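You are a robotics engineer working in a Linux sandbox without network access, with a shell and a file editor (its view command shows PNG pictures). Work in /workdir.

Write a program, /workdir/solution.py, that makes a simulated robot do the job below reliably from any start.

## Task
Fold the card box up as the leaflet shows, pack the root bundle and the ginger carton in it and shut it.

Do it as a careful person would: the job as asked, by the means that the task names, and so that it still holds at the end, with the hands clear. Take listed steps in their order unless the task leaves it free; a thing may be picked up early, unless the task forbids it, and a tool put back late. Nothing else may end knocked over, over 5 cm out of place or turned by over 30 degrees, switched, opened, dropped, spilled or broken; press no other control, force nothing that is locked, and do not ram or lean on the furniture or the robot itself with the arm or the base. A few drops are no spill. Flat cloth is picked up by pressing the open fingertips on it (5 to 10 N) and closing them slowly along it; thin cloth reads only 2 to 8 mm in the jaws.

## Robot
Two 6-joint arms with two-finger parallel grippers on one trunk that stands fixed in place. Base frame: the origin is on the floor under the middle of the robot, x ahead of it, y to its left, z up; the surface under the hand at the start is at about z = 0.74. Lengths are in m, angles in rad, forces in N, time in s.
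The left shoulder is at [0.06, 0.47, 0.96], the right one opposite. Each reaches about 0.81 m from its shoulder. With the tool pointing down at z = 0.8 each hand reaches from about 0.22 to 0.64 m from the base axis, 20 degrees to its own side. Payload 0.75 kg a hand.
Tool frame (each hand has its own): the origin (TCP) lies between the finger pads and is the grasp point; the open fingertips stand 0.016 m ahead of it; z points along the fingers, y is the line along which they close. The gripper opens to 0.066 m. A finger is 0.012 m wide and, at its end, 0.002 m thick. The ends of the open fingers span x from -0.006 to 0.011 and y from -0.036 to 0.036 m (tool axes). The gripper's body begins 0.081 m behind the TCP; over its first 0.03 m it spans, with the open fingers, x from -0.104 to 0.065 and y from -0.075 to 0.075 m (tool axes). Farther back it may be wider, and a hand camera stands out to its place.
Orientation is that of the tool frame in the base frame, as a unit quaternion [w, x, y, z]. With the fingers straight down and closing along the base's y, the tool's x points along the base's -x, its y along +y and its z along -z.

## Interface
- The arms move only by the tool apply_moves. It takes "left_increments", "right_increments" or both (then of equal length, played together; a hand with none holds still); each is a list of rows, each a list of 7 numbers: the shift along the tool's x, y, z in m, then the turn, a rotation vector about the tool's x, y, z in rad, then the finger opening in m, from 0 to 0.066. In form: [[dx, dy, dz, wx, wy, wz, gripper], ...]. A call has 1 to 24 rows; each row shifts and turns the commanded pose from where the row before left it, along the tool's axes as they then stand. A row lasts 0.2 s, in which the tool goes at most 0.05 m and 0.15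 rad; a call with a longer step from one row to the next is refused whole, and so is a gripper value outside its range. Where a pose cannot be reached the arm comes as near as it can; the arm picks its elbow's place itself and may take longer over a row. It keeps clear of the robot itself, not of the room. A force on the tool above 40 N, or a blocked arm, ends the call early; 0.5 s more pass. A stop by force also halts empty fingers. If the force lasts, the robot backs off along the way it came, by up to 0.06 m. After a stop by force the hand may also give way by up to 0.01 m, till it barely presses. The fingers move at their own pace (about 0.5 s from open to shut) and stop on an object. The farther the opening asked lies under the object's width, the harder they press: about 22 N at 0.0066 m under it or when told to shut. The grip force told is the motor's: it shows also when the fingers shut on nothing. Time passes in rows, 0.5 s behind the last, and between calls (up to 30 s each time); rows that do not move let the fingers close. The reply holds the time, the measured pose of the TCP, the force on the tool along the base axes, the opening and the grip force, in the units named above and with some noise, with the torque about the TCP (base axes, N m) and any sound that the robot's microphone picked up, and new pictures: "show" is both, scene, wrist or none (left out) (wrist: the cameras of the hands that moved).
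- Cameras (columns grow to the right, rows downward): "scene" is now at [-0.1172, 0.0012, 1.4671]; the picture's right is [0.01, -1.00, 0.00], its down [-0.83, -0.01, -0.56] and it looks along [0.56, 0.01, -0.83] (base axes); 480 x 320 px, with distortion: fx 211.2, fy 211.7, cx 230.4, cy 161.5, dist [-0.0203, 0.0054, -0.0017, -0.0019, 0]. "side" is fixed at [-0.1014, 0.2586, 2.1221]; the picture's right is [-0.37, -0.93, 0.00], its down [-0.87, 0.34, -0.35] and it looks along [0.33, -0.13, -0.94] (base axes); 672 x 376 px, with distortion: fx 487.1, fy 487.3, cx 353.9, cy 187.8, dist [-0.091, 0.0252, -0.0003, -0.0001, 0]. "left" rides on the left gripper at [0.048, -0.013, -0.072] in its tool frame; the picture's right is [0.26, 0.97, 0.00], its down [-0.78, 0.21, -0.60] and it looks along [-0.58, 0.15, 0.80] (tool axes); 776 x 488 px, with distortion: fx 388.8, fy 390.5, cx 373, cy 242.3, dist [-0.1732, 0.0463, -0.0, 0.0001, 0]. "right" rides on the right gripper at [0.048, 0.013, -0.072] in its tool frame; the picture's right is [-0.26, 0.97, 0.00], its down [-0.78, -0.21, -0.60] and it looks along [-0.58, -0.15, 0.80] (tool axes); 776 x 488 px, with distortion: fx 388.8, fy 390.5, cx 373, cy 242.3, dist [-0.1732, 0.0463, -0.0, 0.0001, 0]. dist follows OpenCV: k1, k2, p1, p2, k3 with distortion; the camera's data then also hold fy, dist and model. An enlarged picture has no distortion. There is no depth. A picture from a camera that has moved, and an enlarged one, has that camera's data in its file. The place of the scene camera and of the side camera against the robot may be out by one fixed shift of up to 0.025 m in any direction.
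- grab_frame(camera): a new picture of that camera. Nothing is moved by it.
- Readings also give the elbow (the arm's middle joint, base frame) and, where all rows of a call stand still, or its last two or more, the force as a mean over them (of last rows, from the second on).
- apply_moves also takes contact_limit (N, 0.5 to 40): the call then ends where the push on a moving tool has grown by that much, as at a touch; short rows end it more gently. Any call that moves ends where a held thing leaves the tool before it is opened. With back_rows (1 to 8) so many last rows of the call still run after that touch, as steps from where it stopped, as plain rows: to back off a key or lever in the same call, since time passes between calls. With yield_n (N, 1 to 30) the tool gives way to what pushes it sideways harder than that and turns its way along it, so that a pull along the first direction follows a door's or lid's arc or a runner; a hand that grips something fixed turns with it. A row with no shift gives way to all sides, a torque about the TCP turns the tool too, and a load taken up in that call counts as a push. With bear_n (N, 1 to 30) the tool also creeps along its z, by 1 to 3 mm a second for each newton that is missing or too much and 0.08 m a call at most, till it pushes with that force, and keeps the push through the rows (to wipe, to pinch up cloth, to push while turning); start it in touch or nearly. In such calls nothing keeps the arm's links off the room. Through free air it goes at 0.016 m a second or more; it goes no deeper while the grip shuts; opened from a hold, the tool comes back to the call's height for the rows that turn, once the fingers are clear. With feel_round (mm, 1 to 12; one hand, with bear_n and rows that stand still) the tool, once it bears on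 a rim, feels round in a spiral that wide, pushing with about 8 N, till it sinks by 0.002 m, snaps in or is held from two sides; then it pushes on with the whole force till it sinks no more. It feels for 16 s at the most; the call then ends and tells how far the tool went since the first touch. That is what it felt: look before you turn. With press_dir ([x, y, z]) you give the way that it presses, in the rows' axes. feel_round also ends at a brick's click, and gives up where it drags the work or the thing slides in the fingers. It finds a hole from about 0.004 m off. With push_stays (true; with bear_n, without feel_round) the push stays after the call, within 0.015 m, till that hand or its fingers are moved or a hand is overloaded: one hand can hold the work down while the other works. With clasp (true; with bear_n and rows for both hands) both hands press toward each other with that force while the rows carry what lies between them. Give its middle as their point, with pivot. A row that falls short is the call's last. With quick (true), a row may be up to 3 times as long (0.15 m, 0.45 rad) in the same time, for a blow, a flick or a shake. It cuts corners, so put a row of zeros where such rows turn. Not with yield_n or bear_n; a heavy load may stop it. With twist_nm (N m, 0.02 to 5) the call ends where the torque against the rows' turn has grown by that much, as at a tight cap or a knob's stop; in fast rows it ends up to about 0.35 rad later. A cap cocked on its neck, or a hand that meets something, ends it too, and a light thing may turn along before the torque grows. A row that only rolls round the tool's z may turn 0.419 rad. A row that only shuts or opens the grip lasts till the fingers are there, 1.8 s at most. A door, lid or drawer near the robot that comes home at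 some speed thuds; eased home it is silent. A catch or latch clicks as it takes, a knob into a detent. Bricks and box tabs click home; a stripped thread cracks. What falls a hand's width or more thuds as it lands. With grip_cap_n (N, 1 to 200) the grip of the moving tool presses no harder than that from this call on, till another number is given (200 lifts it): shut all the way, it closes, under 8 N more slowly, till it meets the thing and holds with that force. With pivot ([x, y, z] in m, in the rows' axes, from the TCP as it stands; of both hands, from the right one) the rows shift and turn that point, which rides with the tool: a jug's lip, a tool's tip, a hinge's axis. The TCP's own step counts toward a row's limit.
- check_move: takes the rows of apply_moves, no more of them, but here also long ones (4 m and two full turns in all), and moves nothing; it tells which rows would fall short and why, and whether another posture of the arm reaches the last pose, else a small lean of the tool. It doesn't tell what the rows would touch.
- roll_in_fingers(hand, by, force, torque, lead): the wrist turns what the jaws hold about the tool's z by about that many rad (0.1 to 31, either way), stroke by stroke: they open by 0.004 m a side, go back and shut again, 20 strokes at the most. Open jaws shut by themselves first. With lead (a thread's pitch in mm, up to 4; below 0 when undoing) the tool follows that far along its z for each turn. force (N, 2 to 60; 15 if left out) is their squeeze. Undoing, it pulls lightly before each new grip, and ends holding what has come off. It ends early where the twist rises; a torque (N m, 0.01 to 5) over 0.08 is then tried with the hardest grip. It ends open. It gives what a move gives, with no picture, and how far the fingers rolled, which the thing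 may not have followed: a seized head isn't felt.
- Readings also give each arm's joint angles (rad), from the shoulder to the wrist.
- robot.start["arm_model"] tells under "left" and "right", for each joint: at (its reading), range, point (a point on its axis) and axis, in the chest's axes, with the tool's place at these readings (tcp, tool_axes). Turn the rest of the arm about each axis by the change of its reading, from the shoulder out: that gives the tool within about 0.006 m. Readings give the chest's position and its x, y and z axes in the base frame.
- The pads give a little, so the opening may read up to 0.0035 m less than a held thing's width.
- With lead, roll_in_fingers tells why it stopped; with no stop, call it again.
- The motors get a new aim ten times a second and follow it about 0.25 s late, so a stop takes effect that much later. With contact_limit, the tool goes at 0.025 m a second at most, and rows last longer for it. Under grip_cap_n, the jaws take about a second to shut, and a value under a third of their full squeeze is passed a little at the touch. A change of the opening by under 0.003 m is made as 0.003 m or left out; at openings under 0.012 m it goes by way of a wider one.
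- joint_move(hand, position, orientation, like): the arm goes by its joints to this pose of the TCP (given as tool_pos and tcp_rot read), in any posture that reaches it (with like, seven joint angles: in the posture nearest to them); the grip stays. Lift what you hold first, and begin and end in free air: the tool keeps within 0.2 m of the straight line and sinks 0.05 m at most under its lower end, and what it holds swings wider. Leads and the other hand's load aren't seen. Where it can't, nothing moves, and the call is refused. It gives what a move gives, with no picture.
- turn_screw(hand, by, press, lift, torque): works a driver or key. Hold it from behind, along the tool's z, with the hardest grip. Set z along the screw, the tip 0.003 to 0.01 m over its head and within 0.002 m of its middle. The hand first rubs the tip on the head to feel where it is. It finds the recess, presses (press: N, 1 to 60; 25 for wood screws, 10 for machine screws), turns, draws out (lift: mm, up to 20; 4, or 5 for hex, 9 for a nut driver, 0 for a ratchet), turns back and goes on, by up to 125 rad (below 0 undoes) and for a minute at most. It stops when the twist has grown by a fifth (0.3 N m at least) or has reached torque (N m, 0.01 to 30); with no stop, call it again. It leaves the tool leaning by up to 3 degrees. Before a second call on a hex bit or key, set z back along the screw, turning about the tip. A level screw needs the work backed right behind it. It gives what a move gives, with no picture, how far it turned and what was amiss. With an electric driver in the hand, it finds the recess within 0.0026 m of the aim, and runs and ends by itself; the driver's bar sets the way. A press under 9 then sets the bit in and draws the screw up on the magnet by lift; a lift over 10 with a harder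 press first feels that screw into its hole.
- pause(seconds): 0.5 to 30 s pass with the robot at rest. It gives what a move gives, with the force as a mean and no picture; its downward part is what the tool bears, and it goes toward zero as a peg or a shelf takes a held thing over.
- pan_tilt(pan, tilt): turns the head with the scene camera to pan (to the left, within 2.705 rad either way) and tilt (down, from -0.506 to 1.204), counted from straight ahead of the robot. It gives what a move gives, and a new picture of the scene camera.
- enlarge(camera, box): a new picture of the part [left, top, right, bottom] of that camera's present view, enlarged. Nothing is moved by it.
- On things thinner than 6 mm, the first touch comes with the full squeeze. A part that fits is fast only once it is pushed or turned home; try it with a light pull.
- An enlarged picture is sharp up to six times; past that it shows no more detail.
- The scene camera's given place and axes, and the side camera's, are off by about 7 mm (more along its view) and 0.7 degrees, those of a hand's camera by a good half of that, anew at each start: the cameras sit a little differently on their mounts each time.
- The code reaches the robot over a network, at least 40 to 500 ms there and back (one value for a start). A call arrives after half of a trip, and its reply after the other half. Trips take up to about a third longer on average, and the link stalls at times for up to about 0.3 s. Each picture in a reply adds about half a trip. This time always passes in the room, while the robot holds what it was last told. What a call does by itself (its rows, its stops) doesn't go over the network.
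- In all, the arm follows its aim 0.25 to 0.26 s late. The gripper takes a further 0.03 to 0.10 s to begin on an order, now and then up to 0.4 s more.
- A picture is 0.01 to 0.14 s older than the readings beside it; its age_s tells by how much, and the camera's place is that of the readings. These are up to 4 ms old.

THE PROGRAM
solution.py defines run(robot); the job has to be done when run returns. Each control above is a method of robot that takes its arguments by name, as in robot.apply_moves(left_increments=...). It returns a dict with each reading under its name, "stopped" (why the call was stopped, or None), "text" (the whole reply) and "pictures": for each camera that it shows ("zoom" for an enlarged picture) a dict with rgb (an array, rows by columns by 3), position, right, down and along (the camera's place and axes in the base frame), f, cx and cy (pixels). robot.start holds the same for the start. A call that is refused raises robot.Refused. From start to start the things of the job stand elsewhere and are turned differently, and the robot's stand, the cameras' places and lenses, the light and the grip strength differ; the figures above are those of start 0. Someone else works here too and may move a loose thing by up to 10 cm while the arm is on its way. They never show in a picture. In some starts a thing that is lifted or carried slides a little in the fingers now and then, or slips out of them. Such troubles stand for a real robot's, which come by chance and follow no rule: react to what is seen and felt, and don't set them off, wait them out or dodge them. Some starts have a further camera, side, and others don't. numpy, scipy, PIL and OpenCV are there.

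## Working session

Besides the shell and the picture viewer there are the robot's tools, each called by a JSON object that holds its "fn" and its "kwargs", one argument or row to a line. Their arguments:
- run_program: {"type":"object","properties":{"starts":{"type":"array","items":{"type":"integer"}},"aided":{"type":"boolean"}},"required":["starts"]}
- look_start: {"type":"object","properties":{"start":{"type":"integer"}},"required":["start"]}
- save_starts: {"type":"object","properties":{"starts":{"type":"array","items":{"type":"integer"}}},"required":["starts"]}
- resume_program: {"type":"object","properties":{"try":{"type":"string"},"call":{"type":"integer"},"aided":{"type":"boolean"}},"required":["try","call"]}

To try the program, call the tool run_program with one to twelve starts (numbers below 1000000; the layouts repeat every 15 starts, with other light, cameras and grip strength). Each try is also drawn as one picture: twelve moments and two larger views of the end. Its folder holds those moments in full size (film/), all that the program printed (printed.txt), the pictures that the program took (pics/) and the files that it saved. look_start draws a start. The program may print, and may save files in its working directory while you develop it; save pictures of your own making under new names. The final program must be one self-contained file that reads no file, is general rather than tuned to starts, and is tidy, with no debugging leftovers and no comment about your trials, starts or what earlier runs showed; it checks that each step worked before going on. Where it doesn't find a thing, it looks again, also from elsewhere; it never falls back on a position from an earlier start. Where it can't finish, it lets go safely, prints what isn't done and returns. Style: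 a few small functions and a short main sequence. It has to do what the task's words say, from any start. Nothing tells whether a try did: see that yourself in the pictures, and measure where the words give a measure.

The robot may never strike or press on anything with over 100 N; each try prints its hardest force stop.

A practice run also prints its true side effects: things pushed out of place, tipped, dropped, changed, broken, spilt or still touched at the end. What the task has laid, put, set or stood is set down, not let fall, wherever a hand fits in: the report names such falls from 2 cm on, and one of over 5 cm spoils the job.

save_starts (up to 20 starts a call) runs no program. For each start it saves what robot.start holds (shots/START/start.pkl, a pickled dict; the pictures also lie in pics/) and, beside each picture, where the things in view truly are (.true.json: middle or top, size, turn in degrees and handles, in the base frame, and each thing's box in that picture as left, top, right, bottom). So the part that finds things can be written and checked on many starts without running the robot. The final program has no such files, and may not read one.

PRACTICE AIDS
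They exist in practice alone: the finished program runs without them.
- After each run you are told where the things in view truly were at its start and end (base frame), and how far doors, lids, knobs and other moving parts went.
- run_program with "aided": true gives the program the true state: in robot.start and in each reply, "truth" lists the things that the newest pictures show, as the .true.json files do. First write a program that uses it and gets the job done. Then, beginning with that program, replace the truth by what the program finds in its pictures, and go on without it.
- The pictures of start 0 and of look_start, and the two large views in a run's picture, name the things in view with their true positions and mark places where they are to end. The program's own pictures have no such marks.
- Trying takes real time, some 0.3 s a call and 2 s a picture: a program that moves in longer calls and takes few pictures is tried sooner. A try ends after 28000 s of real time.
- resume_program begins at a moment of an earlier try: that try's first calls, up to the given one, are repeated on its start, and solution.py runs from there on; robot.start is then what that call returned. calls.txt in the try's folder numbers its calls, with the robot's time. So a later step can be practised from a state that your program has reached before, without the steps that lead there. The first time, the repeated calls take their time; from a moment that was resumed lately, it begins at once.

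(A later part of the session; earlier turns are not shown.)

View /tmp/a.png

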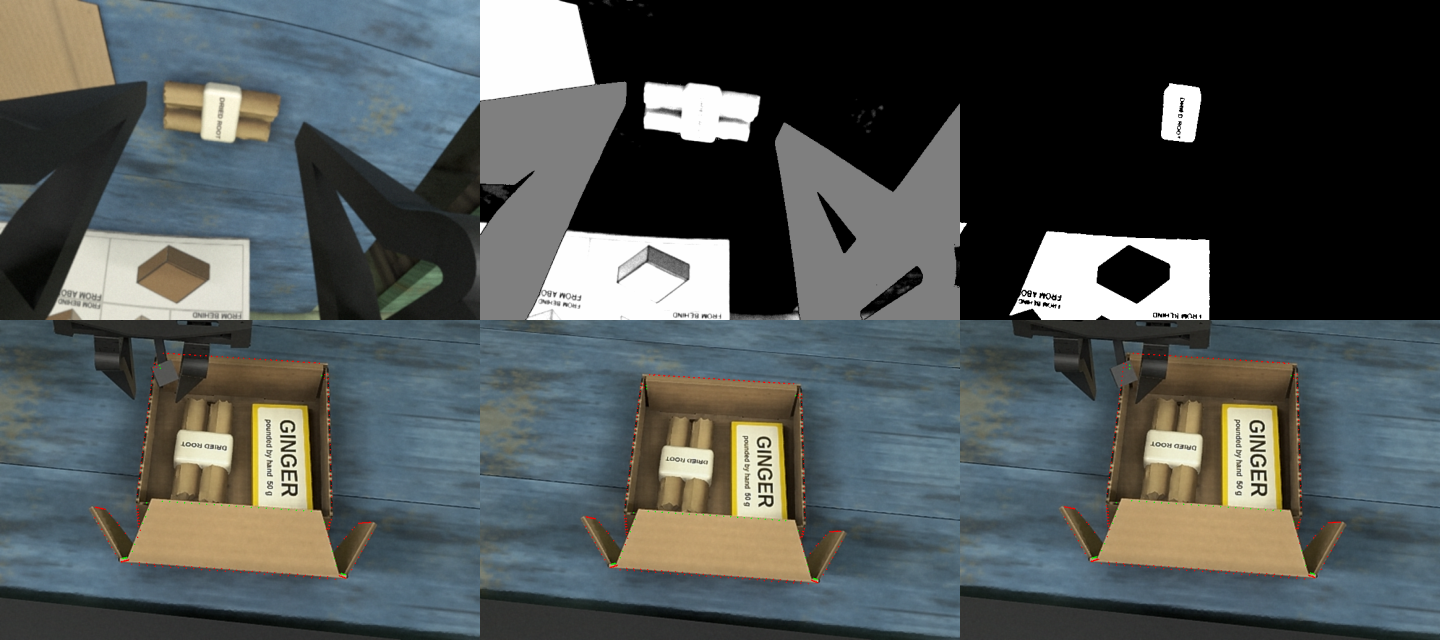

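```bash
cd /workdir/dev; wc -l *.py; cat b.sh; cat l.sh; cat a_base.py b_rig.py
```

```text
   116 a_base.py
   251 b_rig.py
   265 c_vis.py
    17 d1.py
    79 d_box.py
    72 dbg.py
    92 dry.py
     0 e0.py
    32 e1.py
    13 e10.py
    30 e11.py
    30 e12.py
    18 e13.py
    11 e14.py
    13 e15.py
    21 e16.py
    38 e17.py
    35 e18.py
    17 e19.py
    18 e2.py
    20 e20.py
     9 e21.py
    29 e22.py
    31 e23.py
    71 e24.py
    19 e25.py
    12 e25d.py
    33 e3.py
     8 e4.py
    34 e5.py
    17 e6.py
    22 e7.py
    15 e8.py
     8 e9.py
   260 e_see.py
    75 f_place.py
   137 g_fold.py
    36 geom.py
   117 h_front.py
   145 h_items.py
    65 h_lid.py
   189 h_steps.py
    35 kfit.py
     9 lib.py
    98 lib0.py
    41 lk.py
    13 mont.py
    13 off.py
    36 opt.py
    21 pnp.py
    23 rect.py
     2 sub.py
     9 t1.py
    12 t2.py
    36 t3.py
    12 t4.py
    60 vis0.py
  2940 total
#!/bin/bash
cd /workdir; cat dev/[a-h]_*.py dev/dbg.py dev/$1.py > solution.py; python3 -m py_compile solution.py
#!/bin/bash
# l.sh RUN : key events of each try of a run
for d in /workdir/runs/$1*; do echo "=== $(basename $d)"; grep "LOOK.*BAD\|Trouble\|STOPPED\|^The \|Stopped\|^calib\|OFF\|Error" $d/log.txt | grep -v "stopped in row . (left hand): the held thing" | cut -c1-${2:-150}; done
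import contextlib
import itertools

import numpy as np
import cv2
from scipy import ndimage
from scipy.optimize import least_squares
from scipy.spatial.transform import Rotation

HANDS = ("left", "right")
SIDE = {"left": 1.0, "right": -1.0}
TABLE = 0.74
CARD = 0.003
UP = np.array([0.0, 0.0, 1.0])


class Failed(Exception):
    """A step of the job could not be completed."""


class Slipped(Failed):
    """The robot felt a held thing give way between the fingers."""


# ---------------------------------------------------------------- geometry

def vec(*values):
    return np.array(values, float)


def unit(v):
    return v / np.linalg.norm(v, axis=-1, keepdims=True)


def turn(rotvec):
    return cv2.Rodrigues(np.asarray(rotvec, float))[0]


def rotvec(R):
    return Rotation.from_matrix(R).as_rotvec()


def about(axis, angle):
    c, s = np.cos(angle), np.sin(angle)
    if axis == 0:
        return np.array([[1, 0, 0], [0, c, -s], [0, s, c]])
    if axis == 1:
        return np.array([[c, 0, s], [0, 1, 0], [-s, 0, c]])
    return np.array([[c, -s, 0], [s, c, 0], [0, 0, 1]])


def wrap(angle):
    return (angle + np.pi) % (2 * np.pi) - np.pi


def attitude(heading, tilt, roll):
    """Tool axes: fingers tilted from straight down towards a heading, then rolled (degrees)."""
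    heading, tilt, roll = np.radians([heading, tilt, roll])
    return about(2, heading) @ about(1, -tilt) @ about(2, roll) @ np.diag([-1.0, 1.0, -1.0])


# ---------------------------------------------------------------- arm kinematics

UPPER_ARM, UPPER_BEND, FOREARM, WRIST_TO_TCP, TIP = 0.3059, 0.1961, 0.3, 0.1997, 0.016
TOOL_AT_ZERO = np.array([[0.0, 0, 1], [0, 1, 0], [-1, 0, 0]])
JOINT_RANGE = np.array([[-3.05, 3.05], [-1.81, 1.22], [0.04, 3.1], [-3.05, 3.05], [-1.83, 2.19], [-3.05, 3.05]])


def shoulder(hand):
    return vec(0.06, 0.47 * SIDE[hand], 0.96)


def chain(hand, q):
    """Elbow, wrist, TCP, tool axes and joint axes for six joint angles."""
    s = SIDE[hand]
    waist = about(2, -s * q[0])
    elbow = shoulder(hand) + waist @ vec(np.sin(q[1] + UPPER_BEND), 0, np.cos(q[1] + UPPER_BEND)) * UPPER_ARM
    fore = waist @ about(1, q[1] + q[2] - np.pi / 2) @ about(0, -s * q[3])
    wrist = elbow + fore[:, 0] * FOREARM
    R = fore @ about(1, q[4]) @ about(0, -s * q[5]) @ TOOL_AT_ZERO
    axes = np.array([-s * UP, waist[:, 1], waist[:, 1], -s * fore[:, 0], fore[:, 1], -s * R[:, 2]])
    return elbow, wrist, wrist + R[:, 2] * WRIST_TO_TCP, R, axes


def forward(hand, q):
    return chain(hand, q)[2:4]


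def jacobian(hand, q):
    elbow, wrist, tcp, R, axes = chain(hand, q)
    points = np.array([shoulder(hand), shoulder(hand), elbow, wrist, wrist, wrist])
    return np.cross(axes, tcp + R[:, 2] * TIP - points).T


def inverse(hand, p, R, near=None):
    """Joint angles for a TCP pose, in the posture nearest to `near`; None where it is out of reach."""
    s = SIDE[hand]
    d = p - R[:, 2] * WRIST_TO_TCP - shoulder(hand)
    azimuth, out, span = np.arctan2(d[1], d[0]), np.hypot(d[0], d[1]), np.linalg.norm(d)
    if not 0.1 < span < UPPER_ARM + FOREARM - 0.002:
        return None
    lean = np.arctan2(out, d[2]) - np.arccos((UPPER_ARM ** 2 + span ** 2 - FOREARM ** 2) / (2 * UPPER_ARM * span))
    pitch = np.arctan2(UPPER_ARM * np.cos(lean) - d[2], out - UPPER_ARM * np.sin(lean))
    M = (about(2, azimuth) @ about(1, pitch)).T @ R @ TOOL_AT_ZERO.T
    bend = np.arccos(np.clip(M[0, 0], -1, 1))
    roll, spin = np.arctan2(M[1, 0], -M[2, 0]), np.arctan2(M[0, 1], M[0, 2])
    arm = [-s * azimuth, lean - UPPER_BEND, pitch + np.pi / 2 - lean + UPPER_BEND]
    postures = [vec(*arm, wrap(flip - s * roll), sign * bend, wrap(flip - s * spin))
                for flip, sign in ((0, 1), (np.pi, -1))]
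    if near is None:
        return postures[0]
    return min(postures, key=lambda q: np.abs(q - near)[3:].sum())


def in_range(q, margin=0.0):
    return q is not None and bool(np.all(q > JOINT_RANGE[:, 0] + margin) and np.all(q < JOINT_RANGE[:, 1] - margin))


# ---------------------------------------------------------------- motion

OPEN = 0.066
PLAY_MIDDLE = vec(-0.0005, 0.0225, 0.005, 0.0, 0.0, 0.0)
PLAY_HALF = vec(0.003, 0.0175, 0.0075, 0.003, 0.004, 0.003)
JOINT_STIFFNESS = vec(150, 190, 350, 50, 100, 10)
WORK_MIDDLE = vec(0.35, 0.0, 0.8)


def true_tcp(hand, q, errors):
    """The TCP's true pose at these joint readings."""
    p, R = forward(hand, q + errors[:6])
    tilt = turn([*errors[15:], 0])
    return tilt @ (p - WORK_MIDDLE) + WORK_MIDDLE + errors[6:9], tilt @ R


class Arm:
    """One arm: its calibration, its readings and the pose that it was last told."""

    def __init__(self, hand, reply):
        self.hand = hand
        self.errors = np.zeros(17)      # joint offsets, base shift, camera shift, camera turn, base tilt
        self.read(reply)
        self.told = forward(hand, self.q)
        self.sense = np.zeros(6)        # the way that each joint last ran
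        self.grip = self.width
        self.aim = self.pose()
        self.push = np.zeros(3)
        self.halted = True              # whether the pose that it was last told is only a guess

    def read(self, reply):
        w, x, y, z = reply[self.hand + "_tcp_rot"]
        joints = np.array(reply[self.hand + "_joint angles"])[[0, 1, 3, 4, 5, 6]]
        fine = inverse(self.hand, np.array(reply[self.hand + "_tool_pos"]),
                       Rotation.from_quat([x, y, z, w]).as_matrix(), joints)
        self.q = fine if fine is not None and np.abs(fine - joints).max() < 0.02 else joints
        self.width = reply[self.hand + "_gripper_width"]
        self.force = np.array(reply[self.hand + "_ft_force"])

    def pose(self):
        """Where the middle between the fingertips truly is, and the tool's axes."""
        p, R = true_tcp(self.hand, self.q, self.errors)
        return p + R[:, 2] * TIP, R

    def joints(self, tip, R, near=None):
        """The joint readings at which the fingertips truly have this pose."""
        near = None if near is None else near + self.errors[:6]
        back = turn([*self.errors[15:], 0]).T
        p = back @ (tip - R[:, 2] * TIP - self.errors[6:9] - WORK_MIDDLE) + WORK_MIDDLE
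        q = inverse(self.hand, p, back @ R, near)
        return q - self.errors[:6] if in_range(q) else None

    def commands(self, path):
        """Poses to command so that the tips follow a path, allowing for the play in the joints."""
        last, result = self.q, []
        for tip, R, grip, push in path:
            q = self.joints(tip, R, last)
            if q is None:
                raise Failed("the %s hand cannot reach %s" % (self.hand, np.round(tip, 3)))
            self.sense = np.clip(self.sense + (q - last) / 0.0015, -1, 1)
            load = jacobian(self.hand, q).T @ push / JOINT_STIFFNESS
            result.append((*forward(self.hand, q - PLAY_MIDDLE + PLAY_HALF * self.sense + load), grip))
            last = q
        return result

    def swing(self, tip, R, grip):
        """A straight path on which the hand turns the way that its joints allow; empty where there is none."""
        start, end = self.joints(*self.aim, self.q), self.joints(tip, R)
        if start is None or end is None:
            return []
        n = int(max(np.linalg.norm(tip - self.aim[0]) / 0.04, np.linalg.norm(rotvec(R.T @ self.aim[1])) / 0.12,
                    np.abs(end - start)[3:].max() / 0.2)) + 1
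        path, q = [], start
        for t in np.arange(1, n + 1) / n:
            pose = self.aim[0] + (tip - self.aim[0]) * t, true_tcp(self.hand, start + (end - start) * t, self.errors)[1]
            last, q = q, self.joints(*pose, q)
            if not in_range(q, 0.03) or np.abs(q - last).max() > 0.5 or q[4] < 0.15:
                return []
            path.append((*pose, grip, np.zeros(3)))
        return path

    def line(self, tip, R=None, grip=None, push=(0, 0, 0), step=0.02, rows=1, start=None):
        """A straight path from the last aim."""
        tip0, R0, _, push0 = start or (*self.aim, self.grip, self.push)
        R = R0 if R is None else R
        grip = (start[2] if start else self.grip) if grip is None else grip
        w = rotvec(R0.T @ R)
        n = int(max(rows, np.ceil(np.linalg.norm(tip - tip0) / step), np.ceil(np.linalg.norm(w) / 0.11)))
        return [(tip0 + (tip - tip0) * t, R0 @ turn(w * t), grip, push0 + (np.array(push) - push0) * t)
                for t in np.arange(1, n + 1) / n]


def increments(start, poses, parts):
    """Rows for apply_moves; the step to each pose is cut into so many parts."""
    (p, R), rows = start, []
    for (p1, R1, grip), n in zip(poses, parts):
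        shift, w = (p1 - p) / n, rotvec(R.T @ R1) / n
        for i in range(n):
            rows.append([*map(float, (R @ turn(w * i)).T @ shift), *map(float, w), float(np.clip(grip, 0, OPEN))])
        p, R = p1, R1
    return rows


def parts_needed(start, poses):
    poses = [start] + poses
    return [int(max(np.linalg.norm(b[0] - a[0]) / 0.048, np.linalg.norm(rotvec(a[1].T @ b[1])) / 0.145)) + 1
            for a, b in zip(poses, poses[1:])]


class Rig:
    """Both arms, moved by the true places of their fingertips."""

    def __init__(self, robot):
        self.robot = robot
        self.reply = robot.start
        self.arms = {hand: Arm(hand, robot.start) for hand in HANDS}
        self.scene = None       # the head camera, once it is known where it is
        self.clicks = 0

    def __getitem__(self, hand):
        return self.arms[hand]

    def call(self, control, **arguments):
        try:
            self.reply = getattr(self.robot, control)(**arguments)
        except self.robot.Refused as refusal:
            raise Failed(str(refusal)) from refusal
        if "left_tool_pos" in self.reply:
            for arm in self.arms.values():
                arm.read(self.reply)
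        self.clicks += sum(line.count("click") for line in self.reply["text"].splitlines() if "heard" in line)
        return self.reply

    def jump(self, hand, tip, R, near=None):
        """Go through free air by the joints."""
        arm = self[hand]
        q = arm.joints(np.array(tip), R, near)
        if q is None:
            raise Failed("the %s hand cannot reach %s" % (hand, np.round(tip, 3)))
        p, told = forward(hand, q - PLAY_MIDDLE)
        x, y, z, w = Rotation.from_matrix(told).as_quat()
        self.call("joint_move", hand=hand, position=p.tolist(), orientation=[w, x, y, z],
                  like=np.insert(q, 2, 0.0).tolist())
        arm.told, arm.aim, arm.push = (p, told), (np.array(tip, float), R), np.zeros(3)
        arm.sense, arm.halted = np.clip((q - arm.q) / PLAY_HALF, -1, 1), False

    def follow(self, paths, **options):
        """Play a path for one hand or both. A stop ends it, and sets both hands' aims to where they are."""
        n = max(map(len, paths.values()))
        paths = {hand: path + path[-1:] * (n - len(path)) for hand, path in paths.items()}
        poses = {hand: self[hand].commands(path) for hand, path in paths.items()}
        parts = np.max([parts_needed(self[hand].told, poses[hand]) for hand in paths], axis=0)
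        rows = {hand: increments(self[hand].told, poses[hand], parts) for hand in paths}
        for hand, path in paths.items():
            arm = self[hand]
            arm.told, arm.aim, arm.grip, arm.push = poses[hand][-1][:2], path[-1][:2], path[-1][2], path[-1][3]
        for first in range(0, parts.sum(), 24):
            chunk = {hand + "_increments": rows[hand][first:first + 24] for hand in paths}
            if self.call("apply_moves", **chunk, **options)["stopped"]:
                for hand, arm in self.arms.items():
                    arm.told, arm.aim, arm.push, arm.halted = forward(hand, arm.q), arm.pose(), np.zeros(3), True
                raise (Slipped if "held thing" in self.reply["stopped"] else Failed)(self.reply["stopped"])

    def move(self, hand, tip, R=None, **how):
        self.follow({hand: self[hand].line(np.array(tip, float), R, **how)})

    def travel(self, hand, tip, R, grip=None):
        """Go through free air, in a straight line where the arm can."""
        arm = self[hand]
        tip, grip = np.array(tip, float), arm.grip if grip is None else grip
        changed, path = grip != arm.grip, [] if arm.halted else arm.swing(tip, R, grip)
        if path:
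            self.follow({hand: path})
        if not path or np.linalg.norm(arm.pose()[0] - tip) > 0.006:
            self.jump(hand, tip, R)
        if changed and abs(arm.width - grip) > 0.003:
            self.set_grip(hand, grip)

    def set_grip(self, hand, grip, rows=1, **options):
        self[hand].grip = grip
        self.call("apply_moves", **{hand + "_increments": [[0.0] * 6 + [float(grip)]] * rows}, **options)


def come_down(rig, hand, tip, R, grip, box=None):
    """Come over a place, set the fingers and sink to it; a box that is given is first seen to be still there."""
    rig.travel(hand, vec(tip[0], tip[1], max(TABLE + 0.085, tip[2] + 0.02)), R, grip)
    if box:
        confirm(rig, box)
    rig.move(hand, tip, grip=grip, step=0.015)


def go_up(rig, hand, height=0.09):
    tip = rig[hand].aim[0]
    rig.move(hand, vec(tip[0], tip[1], max(tip[2], TABLE + height)), step=0.015)


def wait(rig, seconds):
    rig.call("pause", seconds=float(np.clip(seconds, 0.5, 30)))


def park(rig, hands=HANDS):
    """Take the hands out of the head camera's view."""
    if not any(attempt(rig, go_aside, hands) for _ in range(3)):
        raise Failed("the hands cannot get clear")


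def go_aside(rig, hands):
    """Go up, out to the side and then to the resting place."""
    places, upright = {hand: vec(0.27, 0.5 * SIDE[hand], 1.02) for hand in hands}, attitude(0, 0, 0)
    paths = {}
    for hand in hands:
        arm = rig[hand]
        x, y, z = arm.aim[0]
        if z < TABLE + 0.2 and y * SIDE[hand] < 0.24:
            paths[hand] = arm.line(vec(x, y, max(z, TABLE + 0.1)), step=0.015)
            paths[hand] += arm.line(vec(min(x, 0.36), 0.25 * SIDE[hand], max(z, TABLE + 0.15)), step=0.04, start=paths[hand][-1])
        elif z < TABLE + 0.1:
            paths[hand] = arm.line(vec(x, y, TABLE + 0.1), step=0.015)
    if paths:
        rig.follow(paths)
    away = [hand for hand in hands if np.linalg.norm(rig[hand].pose()[0] - places[hand]) > 0.03]
    paths = {hand: rig[hand].swing(places[hand], upright, rig[hand].grip) for hand in away if not rig[hand].halted}
    if any(paths.values()):
        rig.follow({hand: path for hand, path in paths.items() if path})
    for hand in away:
        if np.linalg.norm(rig[hand].pose()[0] - places[hand]) > 0.03:
            rig.jump(hand, places[hand], upright)


def withdraw(rig):
    """Let go of whatever the fingers hold or press on, and draw them out backwards."""
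    for hand in HANDS:
        arm = rig[hand]
        with contextlib.suppress(Failed):
            rig.set_grip(hand, min(arm.width + 0.012, OPEN), grip_cap_n=200)
            tip, R = arm.pose()
            if tip[2] < TABLE + 0.2:
                rig.move(hand, tip - R[:, 2] * 0.04, R, step=0.01)


def attempt(rig, action, *arguments):
    """Try something once; if it goes wrong, get the hands free."""
    try:
        action(rig, *arguments)
        return True
    except Failed as trouble:
        print("Trouble:", trouble)
        withdraw(rig)
        return False
```

```bash
cd /workdir/dev; cat c_vis.py d_box.py
```

```text
# ---------------------------------------------------------------- cameras

class View:
    """A picture with its camera's pose and lens."""

    def __init__(self, picture, position=None, axes=None):
        self.picture = picture
        self.rgb = picture["rgb"]
        self.position = np.array(picture["position"]) if position is None else position
        self.axes = np.stack([picture[k] for k in ("right", "down", "along")], 1) if axes is None else axes
        self.focal = vec(picture["f"], picture.get("fy", picture["f"]))
        self.centre = vec(picture["cx"], picture["cy"])
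        self.dist = np.array(picture.get("dist", np.zeros(5)), float)
        self.scale = self.focal[0] / np.linalg.norm(self.position - WORK_MIDDLE) / 1000       # pixels to a millimetre

    def moved(self, x):
        return View(self.picture, self.position + x[:3], turn(x[3:6]) @ self.axes)

    def project(self, points):
        d = (points - self.position) @ self.axes
        x, y = np.clip(d[..., :2] / np.maximum(d[..., 2:], 1e-3), -2, 2).T
        k1, k2, p1, p2, k3 = self.dist
        r2 = x * x + y * y
        gain = 1 + r2 * (k1 + r2 * (k2 + r2 * k3))
        bent = np.stack([x * gain + 2 * p1 * x * y + p2 * (r2 + 2 * x * x),
                         y * gain + 2 * p2 * x * y + p1 * (r2 + 2 * y * y)]).T
        return bent * self.focal + self.centre

    def on_plane(self, pixels, z):
        K = np.array([[self.focal[0], 0, self.centre[0]], [0, self.focal[1], self.centre[1]], [0, 0, 1]])
        flat = cv2.undistortPointsIter(np.array(pixels, float).reshape(-1, 1, 2), K, self.dist, None, None,
                                       (cv2.TERM_CRITERIA_COUNT, 30, 0)).reshape(-1, 2)
        rays = np.c_[flat, np.ones(len(flat))] @ self.axes.T
        return self.position + rays * (z - self.position[2]) / rays[:, 2:]

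    def card_or_table(self):
        """+1 where the picture shows brown card, -1 where it shows the blue table, else 0."""
        rgb = cv2.GaussianBlur(self.rgb.astype(np.float32), (0, 0), 0.8)
        r, g, b = rgb.transpose(2, 0, 1)
        warm = (r - b) / (r + g + b + 30)
        brown = (warm > 0.05) & (r > 1.02 * g) & (r > 45)
        card = np.percentile(np.append(warm[brown], 0.1), 60)
        return np.float32(brown & (warm > 0.55 * card)) - ((warm < -0.035) & (b > 45))

    def things_and_labels(self):
        """From -1 for the table to +1 for whatever lies on it (0 for the dark arms), and the mask of white labels."""
        r, g, b = self.rgb.astype(np.float32).transpose(2, 0, 1)
        blue = np.median(np.append(b[self.card_or_table() < 0], 140))
        things = np.clip(((r - 0.6 * b) / blue - 0.45) / 0.15, -1, 1) * (np.maximum(r, b) > 0.5 * blue)
        return np.float32(things), np.float32((b > 1.1 * blue) & (r > 0.95 * b))

    def card_level(self):
        rgb = self.rgb.astype(np.float32)
        return cv2.GaussianBlur(rgb[..., 0] - 0.6 * rgb[..., 2], (0, 0), 0.7)


def sample(image, pixels):
    return ndimage.map_coordinates(image, [pixels[..., 1], pixels[..., 0]], order=1)


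# ---------------------------------------------------------------- the flat blank

HALF_OUTLINE = [
    (0, -178.3), (24, -178.3), (26, -181.4), (58, -181.4), (60, -178.3), (71.1, -178.3), (74.1, -131.3),
    (74.1, -126.2), (78, -126.2), (78, -82), (76.5, -74.4), (80.1, -74.4), (80.1, -134), (113, -134), (123, -114),
    (123, -74.4), (124.6, -74.4), (124.6, 74.4), (122.8, 74.4), (122.8, 108.7), (112.8, 128.8), (79.8, 128.8),
    (79.8, 74.4), (76.7, 74.4), (76.7, 125.8), (73.2, 125.8), (73.2, 131.5), (80, 133), (88, 138), (96, 147),
    (104, 159), (112.3, 175), (112.3, 245.7), (73.2, 260.9), (73.2, 268.5), (67.3, 268.5), (55.8, 307.5), (0, 307.5)]
OUTLINE = np.array(HALF_OUTLINE + [(-x, y) for x, y in HALF_OUTLINE[-2:0:-1]]) / 1000
SLOTS = [np.array([(s * 24, -72.6), (s * 24, -68.2), (s * 60, -68.2), (s * 60, -72.6)][::s]) / 1000 for s in (1, -1)]


def edge_points(polygons, step=0.004):
    """Points along the edges of flat polygons, and the outward normals there."""
    points, normals = [], []
    for polygon in polygons:
        for a, b in zip(polygon, np.roll(polygon, -1, 0)):
            length = np.linalg.norm(b - a)
            if length >= 0.008:
                d = (b - a) / length
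                for t in np.linspace(0.002, length - 0.002, int((length - 0.004) / step) + 2)[1:-1]:
                    points.append([*(a + d * t), 0.0])
                    normals.append([d[1], -d[0], 0.0])
    return np.array(points), np.array(normals)


EDGE, EDGE_NORMAL = edge_points([OUTLINE] + SLOTS)
EDGE_IS_OUTER = np.array([cv2.pointPolygonTest(np.float32(OUTLINE * 1000), tuple(p[:2] * 1000), True) < -6
                          for p in EDGE + EDGE_NORMAL * 0.01])


def placed(pose, points, z=TABLE):
    """Points of the box's own frame in the base frame, for a box pose (x, y, yaw)."""
    return np.asarray(points) @ about(2, pose[2]).T + vec(pose[0], pose[1], z)


def nearest_edges(level, pixels, outward, reach, usable=None):
    """Where the card's level drops most steeply along each outward line, and whether that is a clear edge."""
    steps = np.arange(-reach - 1, reach + 1.01, 0.5)
    lines = pixels[:, None] + outward[:, None] * steps[:, None]
    profile = sample(level, lines)
    drop = profile[:, :-2] - profile[:, 2:]
    k, i = np.clip(drop.argmax(1), 1, drop.shape[1] - 2), np.arange(len(pixels))
    a, b, c = drop[i, k - 1], drop[i, k], drop[i, k + 1]
    offset = steps[k + 1] + 0.5 * np.clip(0.5 * (a - c) / np.minimum(a - 2 * b + c, -1e-6), -1, 1)
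    return pixels + outward * offset[:, None], (b > 7) & (usable is None or sample(usable, lines).min(1) > 0.99)


def fit_outline(view, projector, x, spread, usable, coarse=True):
    """Fit parameters x, by which projector(x, points) draws the flat blank, to its outline in a picture."""
    start, colours, level = x.copy(), view.card_or_table() * usable, view.card_level()
    rim, out = EDGE[EDGE_IS_OUTER][::2], EDGE_NORMAL[EDGE_IS_OUTER][::2]
    for width in (0.012, 0.005) if coarse else ():
        blurred = cv2.GaussianBlur(colours, (0, 0), max(1000 * width * min(view.scale * 0.7, 1), 1))
        probes, sign = np.r_[rim - out * width, rim + out * width], np.repeat([1, -1], len(rim))
        x = least_squares(lambda x: np.r_[1 - sample(blurred, projector(x, probes)) * sign, (x - start) / spread],
                          x, x_scale=spread, max_nfev=30).x
    for reach in (8, 4, 2.5):
        pixels = projector(x, EDGE)
        along = unit(projector(x, EDGE + np.cross(EDGE_NORMAL, UP) * 0.001) - pixels + 1e-9)
        outward = np.c_[along[:, 1], -along[:, 0]]
        outward *= np.sign(((projector(x, EDGE + EDGE_NORMAL * 0.001) - pixels) * outward).sum(1))[:, None]
        found, good = nearest_edges(level, pixels, outward, reach, usable)
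        good &= EDGE_IS_OUTER | (reach < 5)
        fit = least_squares(lambda x: np.r_[((projector(x, EDGE[good]) - found[good]) * outward[good]).sum(1),
                                            0.3 * (x - start) / spread],
                            x, loss="cauchy", f_scale=reach / 4, x_scale=spread)
        x = fit.x
    return x, int((np.abs(fit.fun[:-len(x)]) < 0.8).sum()), fit.jac


def not_fingers(view):
    """Mask of a hand camera's picture without the dark fingers."""
    dark = np.uint8(cv2.GaussianBlur(view.rgb, (0, 0), 1.5).max(2) < 55)
    return 1 - np.float32(cv2.dilate(cv2.morphologyEx(dark, cv2.MORPH_OPEN, np.ones((11, 11))), np.ones((9, 9))))


def locate_camera(view, pose, usable, search=0.0):
    """Find a camera's true pose from the blank that it sees."""
    def projector(x, points):
        return view.moved(x).project(placed(pose, points, TABLE + CARD))

    x = np.zeros(6)
    if search:
        blurred = cv2.GaussianBlur(view.card_or_table() * usable, (0, 0), 12)
        rim, out = EDGE[EDGE_IS_OUTER][::2], EDGE_NORMAL[EDGE_IS_OUTER][::2]
        probes, sign = np.r_[rim - out * 0.012, rim + out * 0.012], np.repeat([1, -1], len(rim))
        swings = np.arange(-search, search + 0.01, 0.03)
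        guesses = [np.r_[0, 0, 0, view.axes @ vec(a, b, c)] for a in swings for b in swings for c in (-0.06, 0, 0.06)]
        x = max(guesses, key=lambda x: sample(blurred, projector(x, probes)) @ sign)
    x, count, weight = fit_outline(view, projector, x, np.repeat([0.02, 0.1], 3), usable)
    return view.moved(x), count, np.linalg.cholesky(weight.T @ weight).T


# ---------------------------------------------------------------- calibration

ERROR_SPREAD = np.r_[np.radians([1.0, 1.0, 1.0, 2.0, 2.0, 3.0]), [0.006] * 3, [0.005] * 3, np.radians([0.5] * 5)]


def camera_mount(hand):
    """A hand camera's nominal place and axes in the tool frame."""
    s = SIDE[hand]
    right = unit(vec(0.2559 * s, 0.9667, 0))
    along = unit(vec(-0.597 * right[1], 0.597 * right[0], 0.8024))
    return vec(0.0482, -0.0129 * s, -0.072), np.stack([right, np.cross(along, right), along], 1)


def camera_pose(hand, q, errors):
    p, R = true_tcp(hand, q, errors)
    place, axes = camera_mount(hand)
    return p + R @ (place + errors[9:12]), R @ turn(errors[12:15]) @ axes


def hand_view(rig, hand):
    """A new picture of a hand's camera with its calibrated pose, and the joint readings that belong to it."""
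    view = View(rig.call("grab_frame", camera=hand)["pictures"][hand])
    place, axes = camera_mount(hand)
    R = Rotation.from_matrix(view.axes @ axes.T).as_matrix()
    q = inverse(hand, view.position - R @ place, R, rig[hand].q)
    q = rig[hand].q if q is None else q
    return View(view.picture, *camera_pose(hand, q, rig[hand].errors)), q


def solve_errors(rig, sights, pose):
    """Fit both arms' errors and the blank's pose to the camera poses found from the blank."""
    spread = np.r_[0.03, 0.03, 0.05, ERROR_SPREAD, ERROR_SPREAD]

    def misfit(x):
        errors, yaw = dict(zip(HANDS, x[3:].reshape(2, -1))), about(2, x[2])
        out = [np.r_[x[:3] - pose, x[3:]] / spread]
        for hand, q, position, axes, weight in sights:
            p, R = camera_pose(hand, q, errors[hand])
            out.append(weight @ np.r_[yaw.T @ (p - vec(x[0], x[1], 0)) - position, rotvec(yaw.T @ R @ axes.T)])
        return np.concatenate(out)

    fit = least_squares(misfit, np.r_[pose, rig["left"].errors, rig["right"].errors], x_scale=spread, loss="soft_l1",
                        f_scale=2.0, max_nfev=15)
    rig["left"].errors, rig["right"].errors = fit.x[3:].reshape(2, -1)
    return fit.x[:3], np.abs(fit.fun[len(spread):]).reshape(-1, 6).max(1)


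def sight(rig, hand, pose):
    """One calibration picture: joint readings, and the camera's pose in the blank's frame with its weight."""
    view, q = hand_view(rig, hand)
    view, count, weight = locate_camera(view, pose, not_fingers(view), search=0.12)
    if count < 90:
        return None
    back = about(2, -pose[2])
    rotate = np.kron(np.eye(2), back)
    cover = rotate @ np.linalg.inv(weight.T @ weight) @ rotate.T * 0.25 + np.diag(np.repeat([3e-4, 1e-3], 3) ** 2)
    return (hand, q, back @ (view.position - vec(pose[0], pose[1], 0)), back @ view.axes,
            np.linalg.cholesky(np.linalg.inv(cover)).T)


def look_pose(arm, target, heading, tilt, roll, distance):
    """A hand pose from which its camera looks at a target past the open fingers."""
    R = attitude(heading, tilt, roll)
    place, axes = camera_mount(arm.hand)
    return target - R @ axes @ unit(vec(0, -0.15, 1)) * distance + R @ (vec(0, 0, TIP) - place), R


CALIBRATION_LOOKS = [(50, 5, 0), (55, 5, 90), (60, 30, 160), (95, 40, 90), (10, 35, 100), (10, 30, -80), (60, 0, -100),
                     (100, 25, -60)]


def tour(rig, hand, pose):
    """Take a hand round the blank, and stop at each place from which its camera is to look."""
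    s, arm = SIDE[hand], rig[hand]
    target = placed(pose, vec(0, 0.04, 0))
    target[:2] = np.clip(target[:2], [0.36, -0.1], [0.45, 0.1])
    for heading, tilt, roll in CALIBRATION_LOOKS:
        tip, R = look_pose(arm, target, -s * heading, tilt, s * roll, 0.27)
        tip[:] = np.clip(tip[0], 0.27, 0.45), tip[1], max(tip[2], 0.86)
        for aside in np.arange(0, 0.3, 0.015):
            q = arm.joints(tip + vec(0, s * aside, 0), R)
            if in_range(q, 0.1) and q[2] > 0.7:
                with contextlib.suppress(Failed):
                    rig.jump(hand, tip + vec(0, s * aside, 0), R)
                    yield
                break
    park(rig, [hand])


def calibrate(rig, box):
    """Find where the hands and the cameras truly are, with the flat blank as the measure."""
    for _ in range(3):
        find_blank(rig, box)
        sights, misses, pose = [], [], box.pose
        for hand in HANDS:
            rig[hand].errors = np.zeros(17)
            for _ in tour(rig, hand, pose):
                seen = sight(rig, hand, pose)
                if seen:
                    sights.append(seen)
                    pose, misses = solve_errors(rig, sights, pose)
        good = min(sum(seen[0] == hand and miss < 6 for seen, miss in zip(sights, misses)) for hand in HANDS)
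        note(rig, "calibration %s %s" % (good, np.round(misses, 1)))
        if good >= 4 and attempt(rig, confirm, box):
            R = about(2, pose[2] - box.pose[2])
            position = R @ (rig.scene.position - vec(*box.pose[:2], 0)) + vec(*pose[:2], 0)
            rig.scene, box.pose = View(rig.scene.picture, position, R @ rig.scene.axes), pose
            return
    raise Failed("the hands' cameras do not get a steady view of the blank")


# ---------------------------------------------------------------- the folding box

def both_ways(half):
    return half + [(-x, y) for x, y in half[::-1]]


def mirrored(panels):
    """The panels of the +X half together with their mirror images."""
    result = {}
    for s, sign in ((1, "+"), (-1, "-")):
        for name, (parent, (x, y), (dx, dy), corners) in panels.items():
            result[name + sign] = (parent + sign * (parent in panels), (s * x, y), (s * dx, dy),
                                   [(s * x, y) for x, y in corners[::s]])
    return result


# name: parent, a point of the crease, the way from the crease into the panel, outline (mm, in the flat blank)
PANELS = {
    "base": (None, None, None, both_ways([(76.6, -76.7), (76.6, 76.7)])),
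    "front": ("base", (0, -76.7), (0, -1), both_ways([(78, -124.7), (78, -82), (76.6, -76.7)])),
    "top": ("front", (0, -124.7), (0, -1), both_ways([(74.1, -131.3), (74.1, -124.7)])),
    "inner": ("top", (0, -131.3), (0, -1), both_ways([(24, -178.3), (26, -181.4), (58, -181.4), (60, -178.3),
                                                     (71.1, -178.3), (74.1, -131.3)])),
    "back": ("base", (0, 76.7), (0, 1), both_ways([(76.7, 76.7), (76.7, 124.7)])),
    "lid": ("back", (0, 124.7), (0, 1), both_ways([(72, 124.7), (72, 267.8)])),
    "flap": ("lid", (0, 267.8), (0, 1), both_ways([(67.3, 267.8), (55.8, 307.5)])),
    **mirrored({
        "side": ("base", (76.6, 0), (1, 0), [(76.6, -73.2), (124.6, -73.2), (124.6, 73.2), (76.6, 73.2)]),
        "front ear": ("side", (100, -73.2), (0, -1), [(80.1, -134), (113, -134), (123, -114), (123, -73.2), (80.1, -73.2)]),
        "back ear": ("side", (100, 73.2), (0, 1), [(79.8, 73.2), (122.8, 73.2), (122.8, 108.7), (112.8, 128.8), (79.8, 128.8)]),
        "wing": ("lid", (72, 210), (1, 0), [(72, 131.5), (80, 133), (88, 138), (96, 147), (104, 159), (112.3, 175),
                                            (112.3, 245.7), (72, 260.9)])})}


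LOCKED = {"front": 90, "top": 82, "inner": 98, **{panel + s: 89.6 for panel in ("side", "front ear") for s in "+-"}}


class Box:
    """The box's pose on the table and the angles of its creases (degrees)."""

    def __init__(self, pose, angles=None):
        self.pose = np.array(pose, float)
        self.angles = dict(angles or dict.fromkeys(PANELS, 0.0))

    def bent(self, angles):
        return Box(self.pose, {**self.angles, **angles})

    def loose(self):
        """The creases that have been folded and that nothing holds at a set angle."""
        held = LOCKED if LOCKED.items() <= self.angles.items() else ()
        return [panel for panel, angle in self.angles.items() if angle != 0 and panel not in held]

    def frame(self, panel):
        """Rotation and shift that take a panel from the flat blank to where it is."""
        parent, crease, out, _ = PANELS[panel]
        if parent is None:
            return about(2, self.pose[2]), vec(self.pose[0], self.pose[1], TABLE + CARD / 2)
        R, p = self.frame(parent)
        fold, crease = turn(vec(out[1], -out[0], 0) * np.radians(self.angles[panel])), vec(*crease, 0) / 1000
        return R @ fold, p + R @ (crease - fold @ crease)

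    def at(self, x, y, z=0.0, panel="base"):
        """A point of a panel, given in mm in the flat blank, with z counted from the middle of the card."""
        R, p = self.frame(panel)
        return R @ vec(x, y, z) / 1000 + p

    def solids(self):
        """The corners of each panel."""
        return [np.array([(x, y, z) for x, y in PANELS[panel][3] for z in (-1.5, 1.5)]) / 1000 @ R.T + p
                for panel, (R, p) in zip(PANELS, map(self.frame, PANELS))]

    def crease(self, panel):
        """A point of a panel's crease, the parent's outward direction and normal, and the crease's axis."""
        parent, point, out, _ = PANELS[panel]
        R = self.frame(parent)[0]
        out = R @ vec(*out, 0)
        return self.at(*point, 0, parent), out, R[:, 2], np.cross(out, R[:, 2])
```

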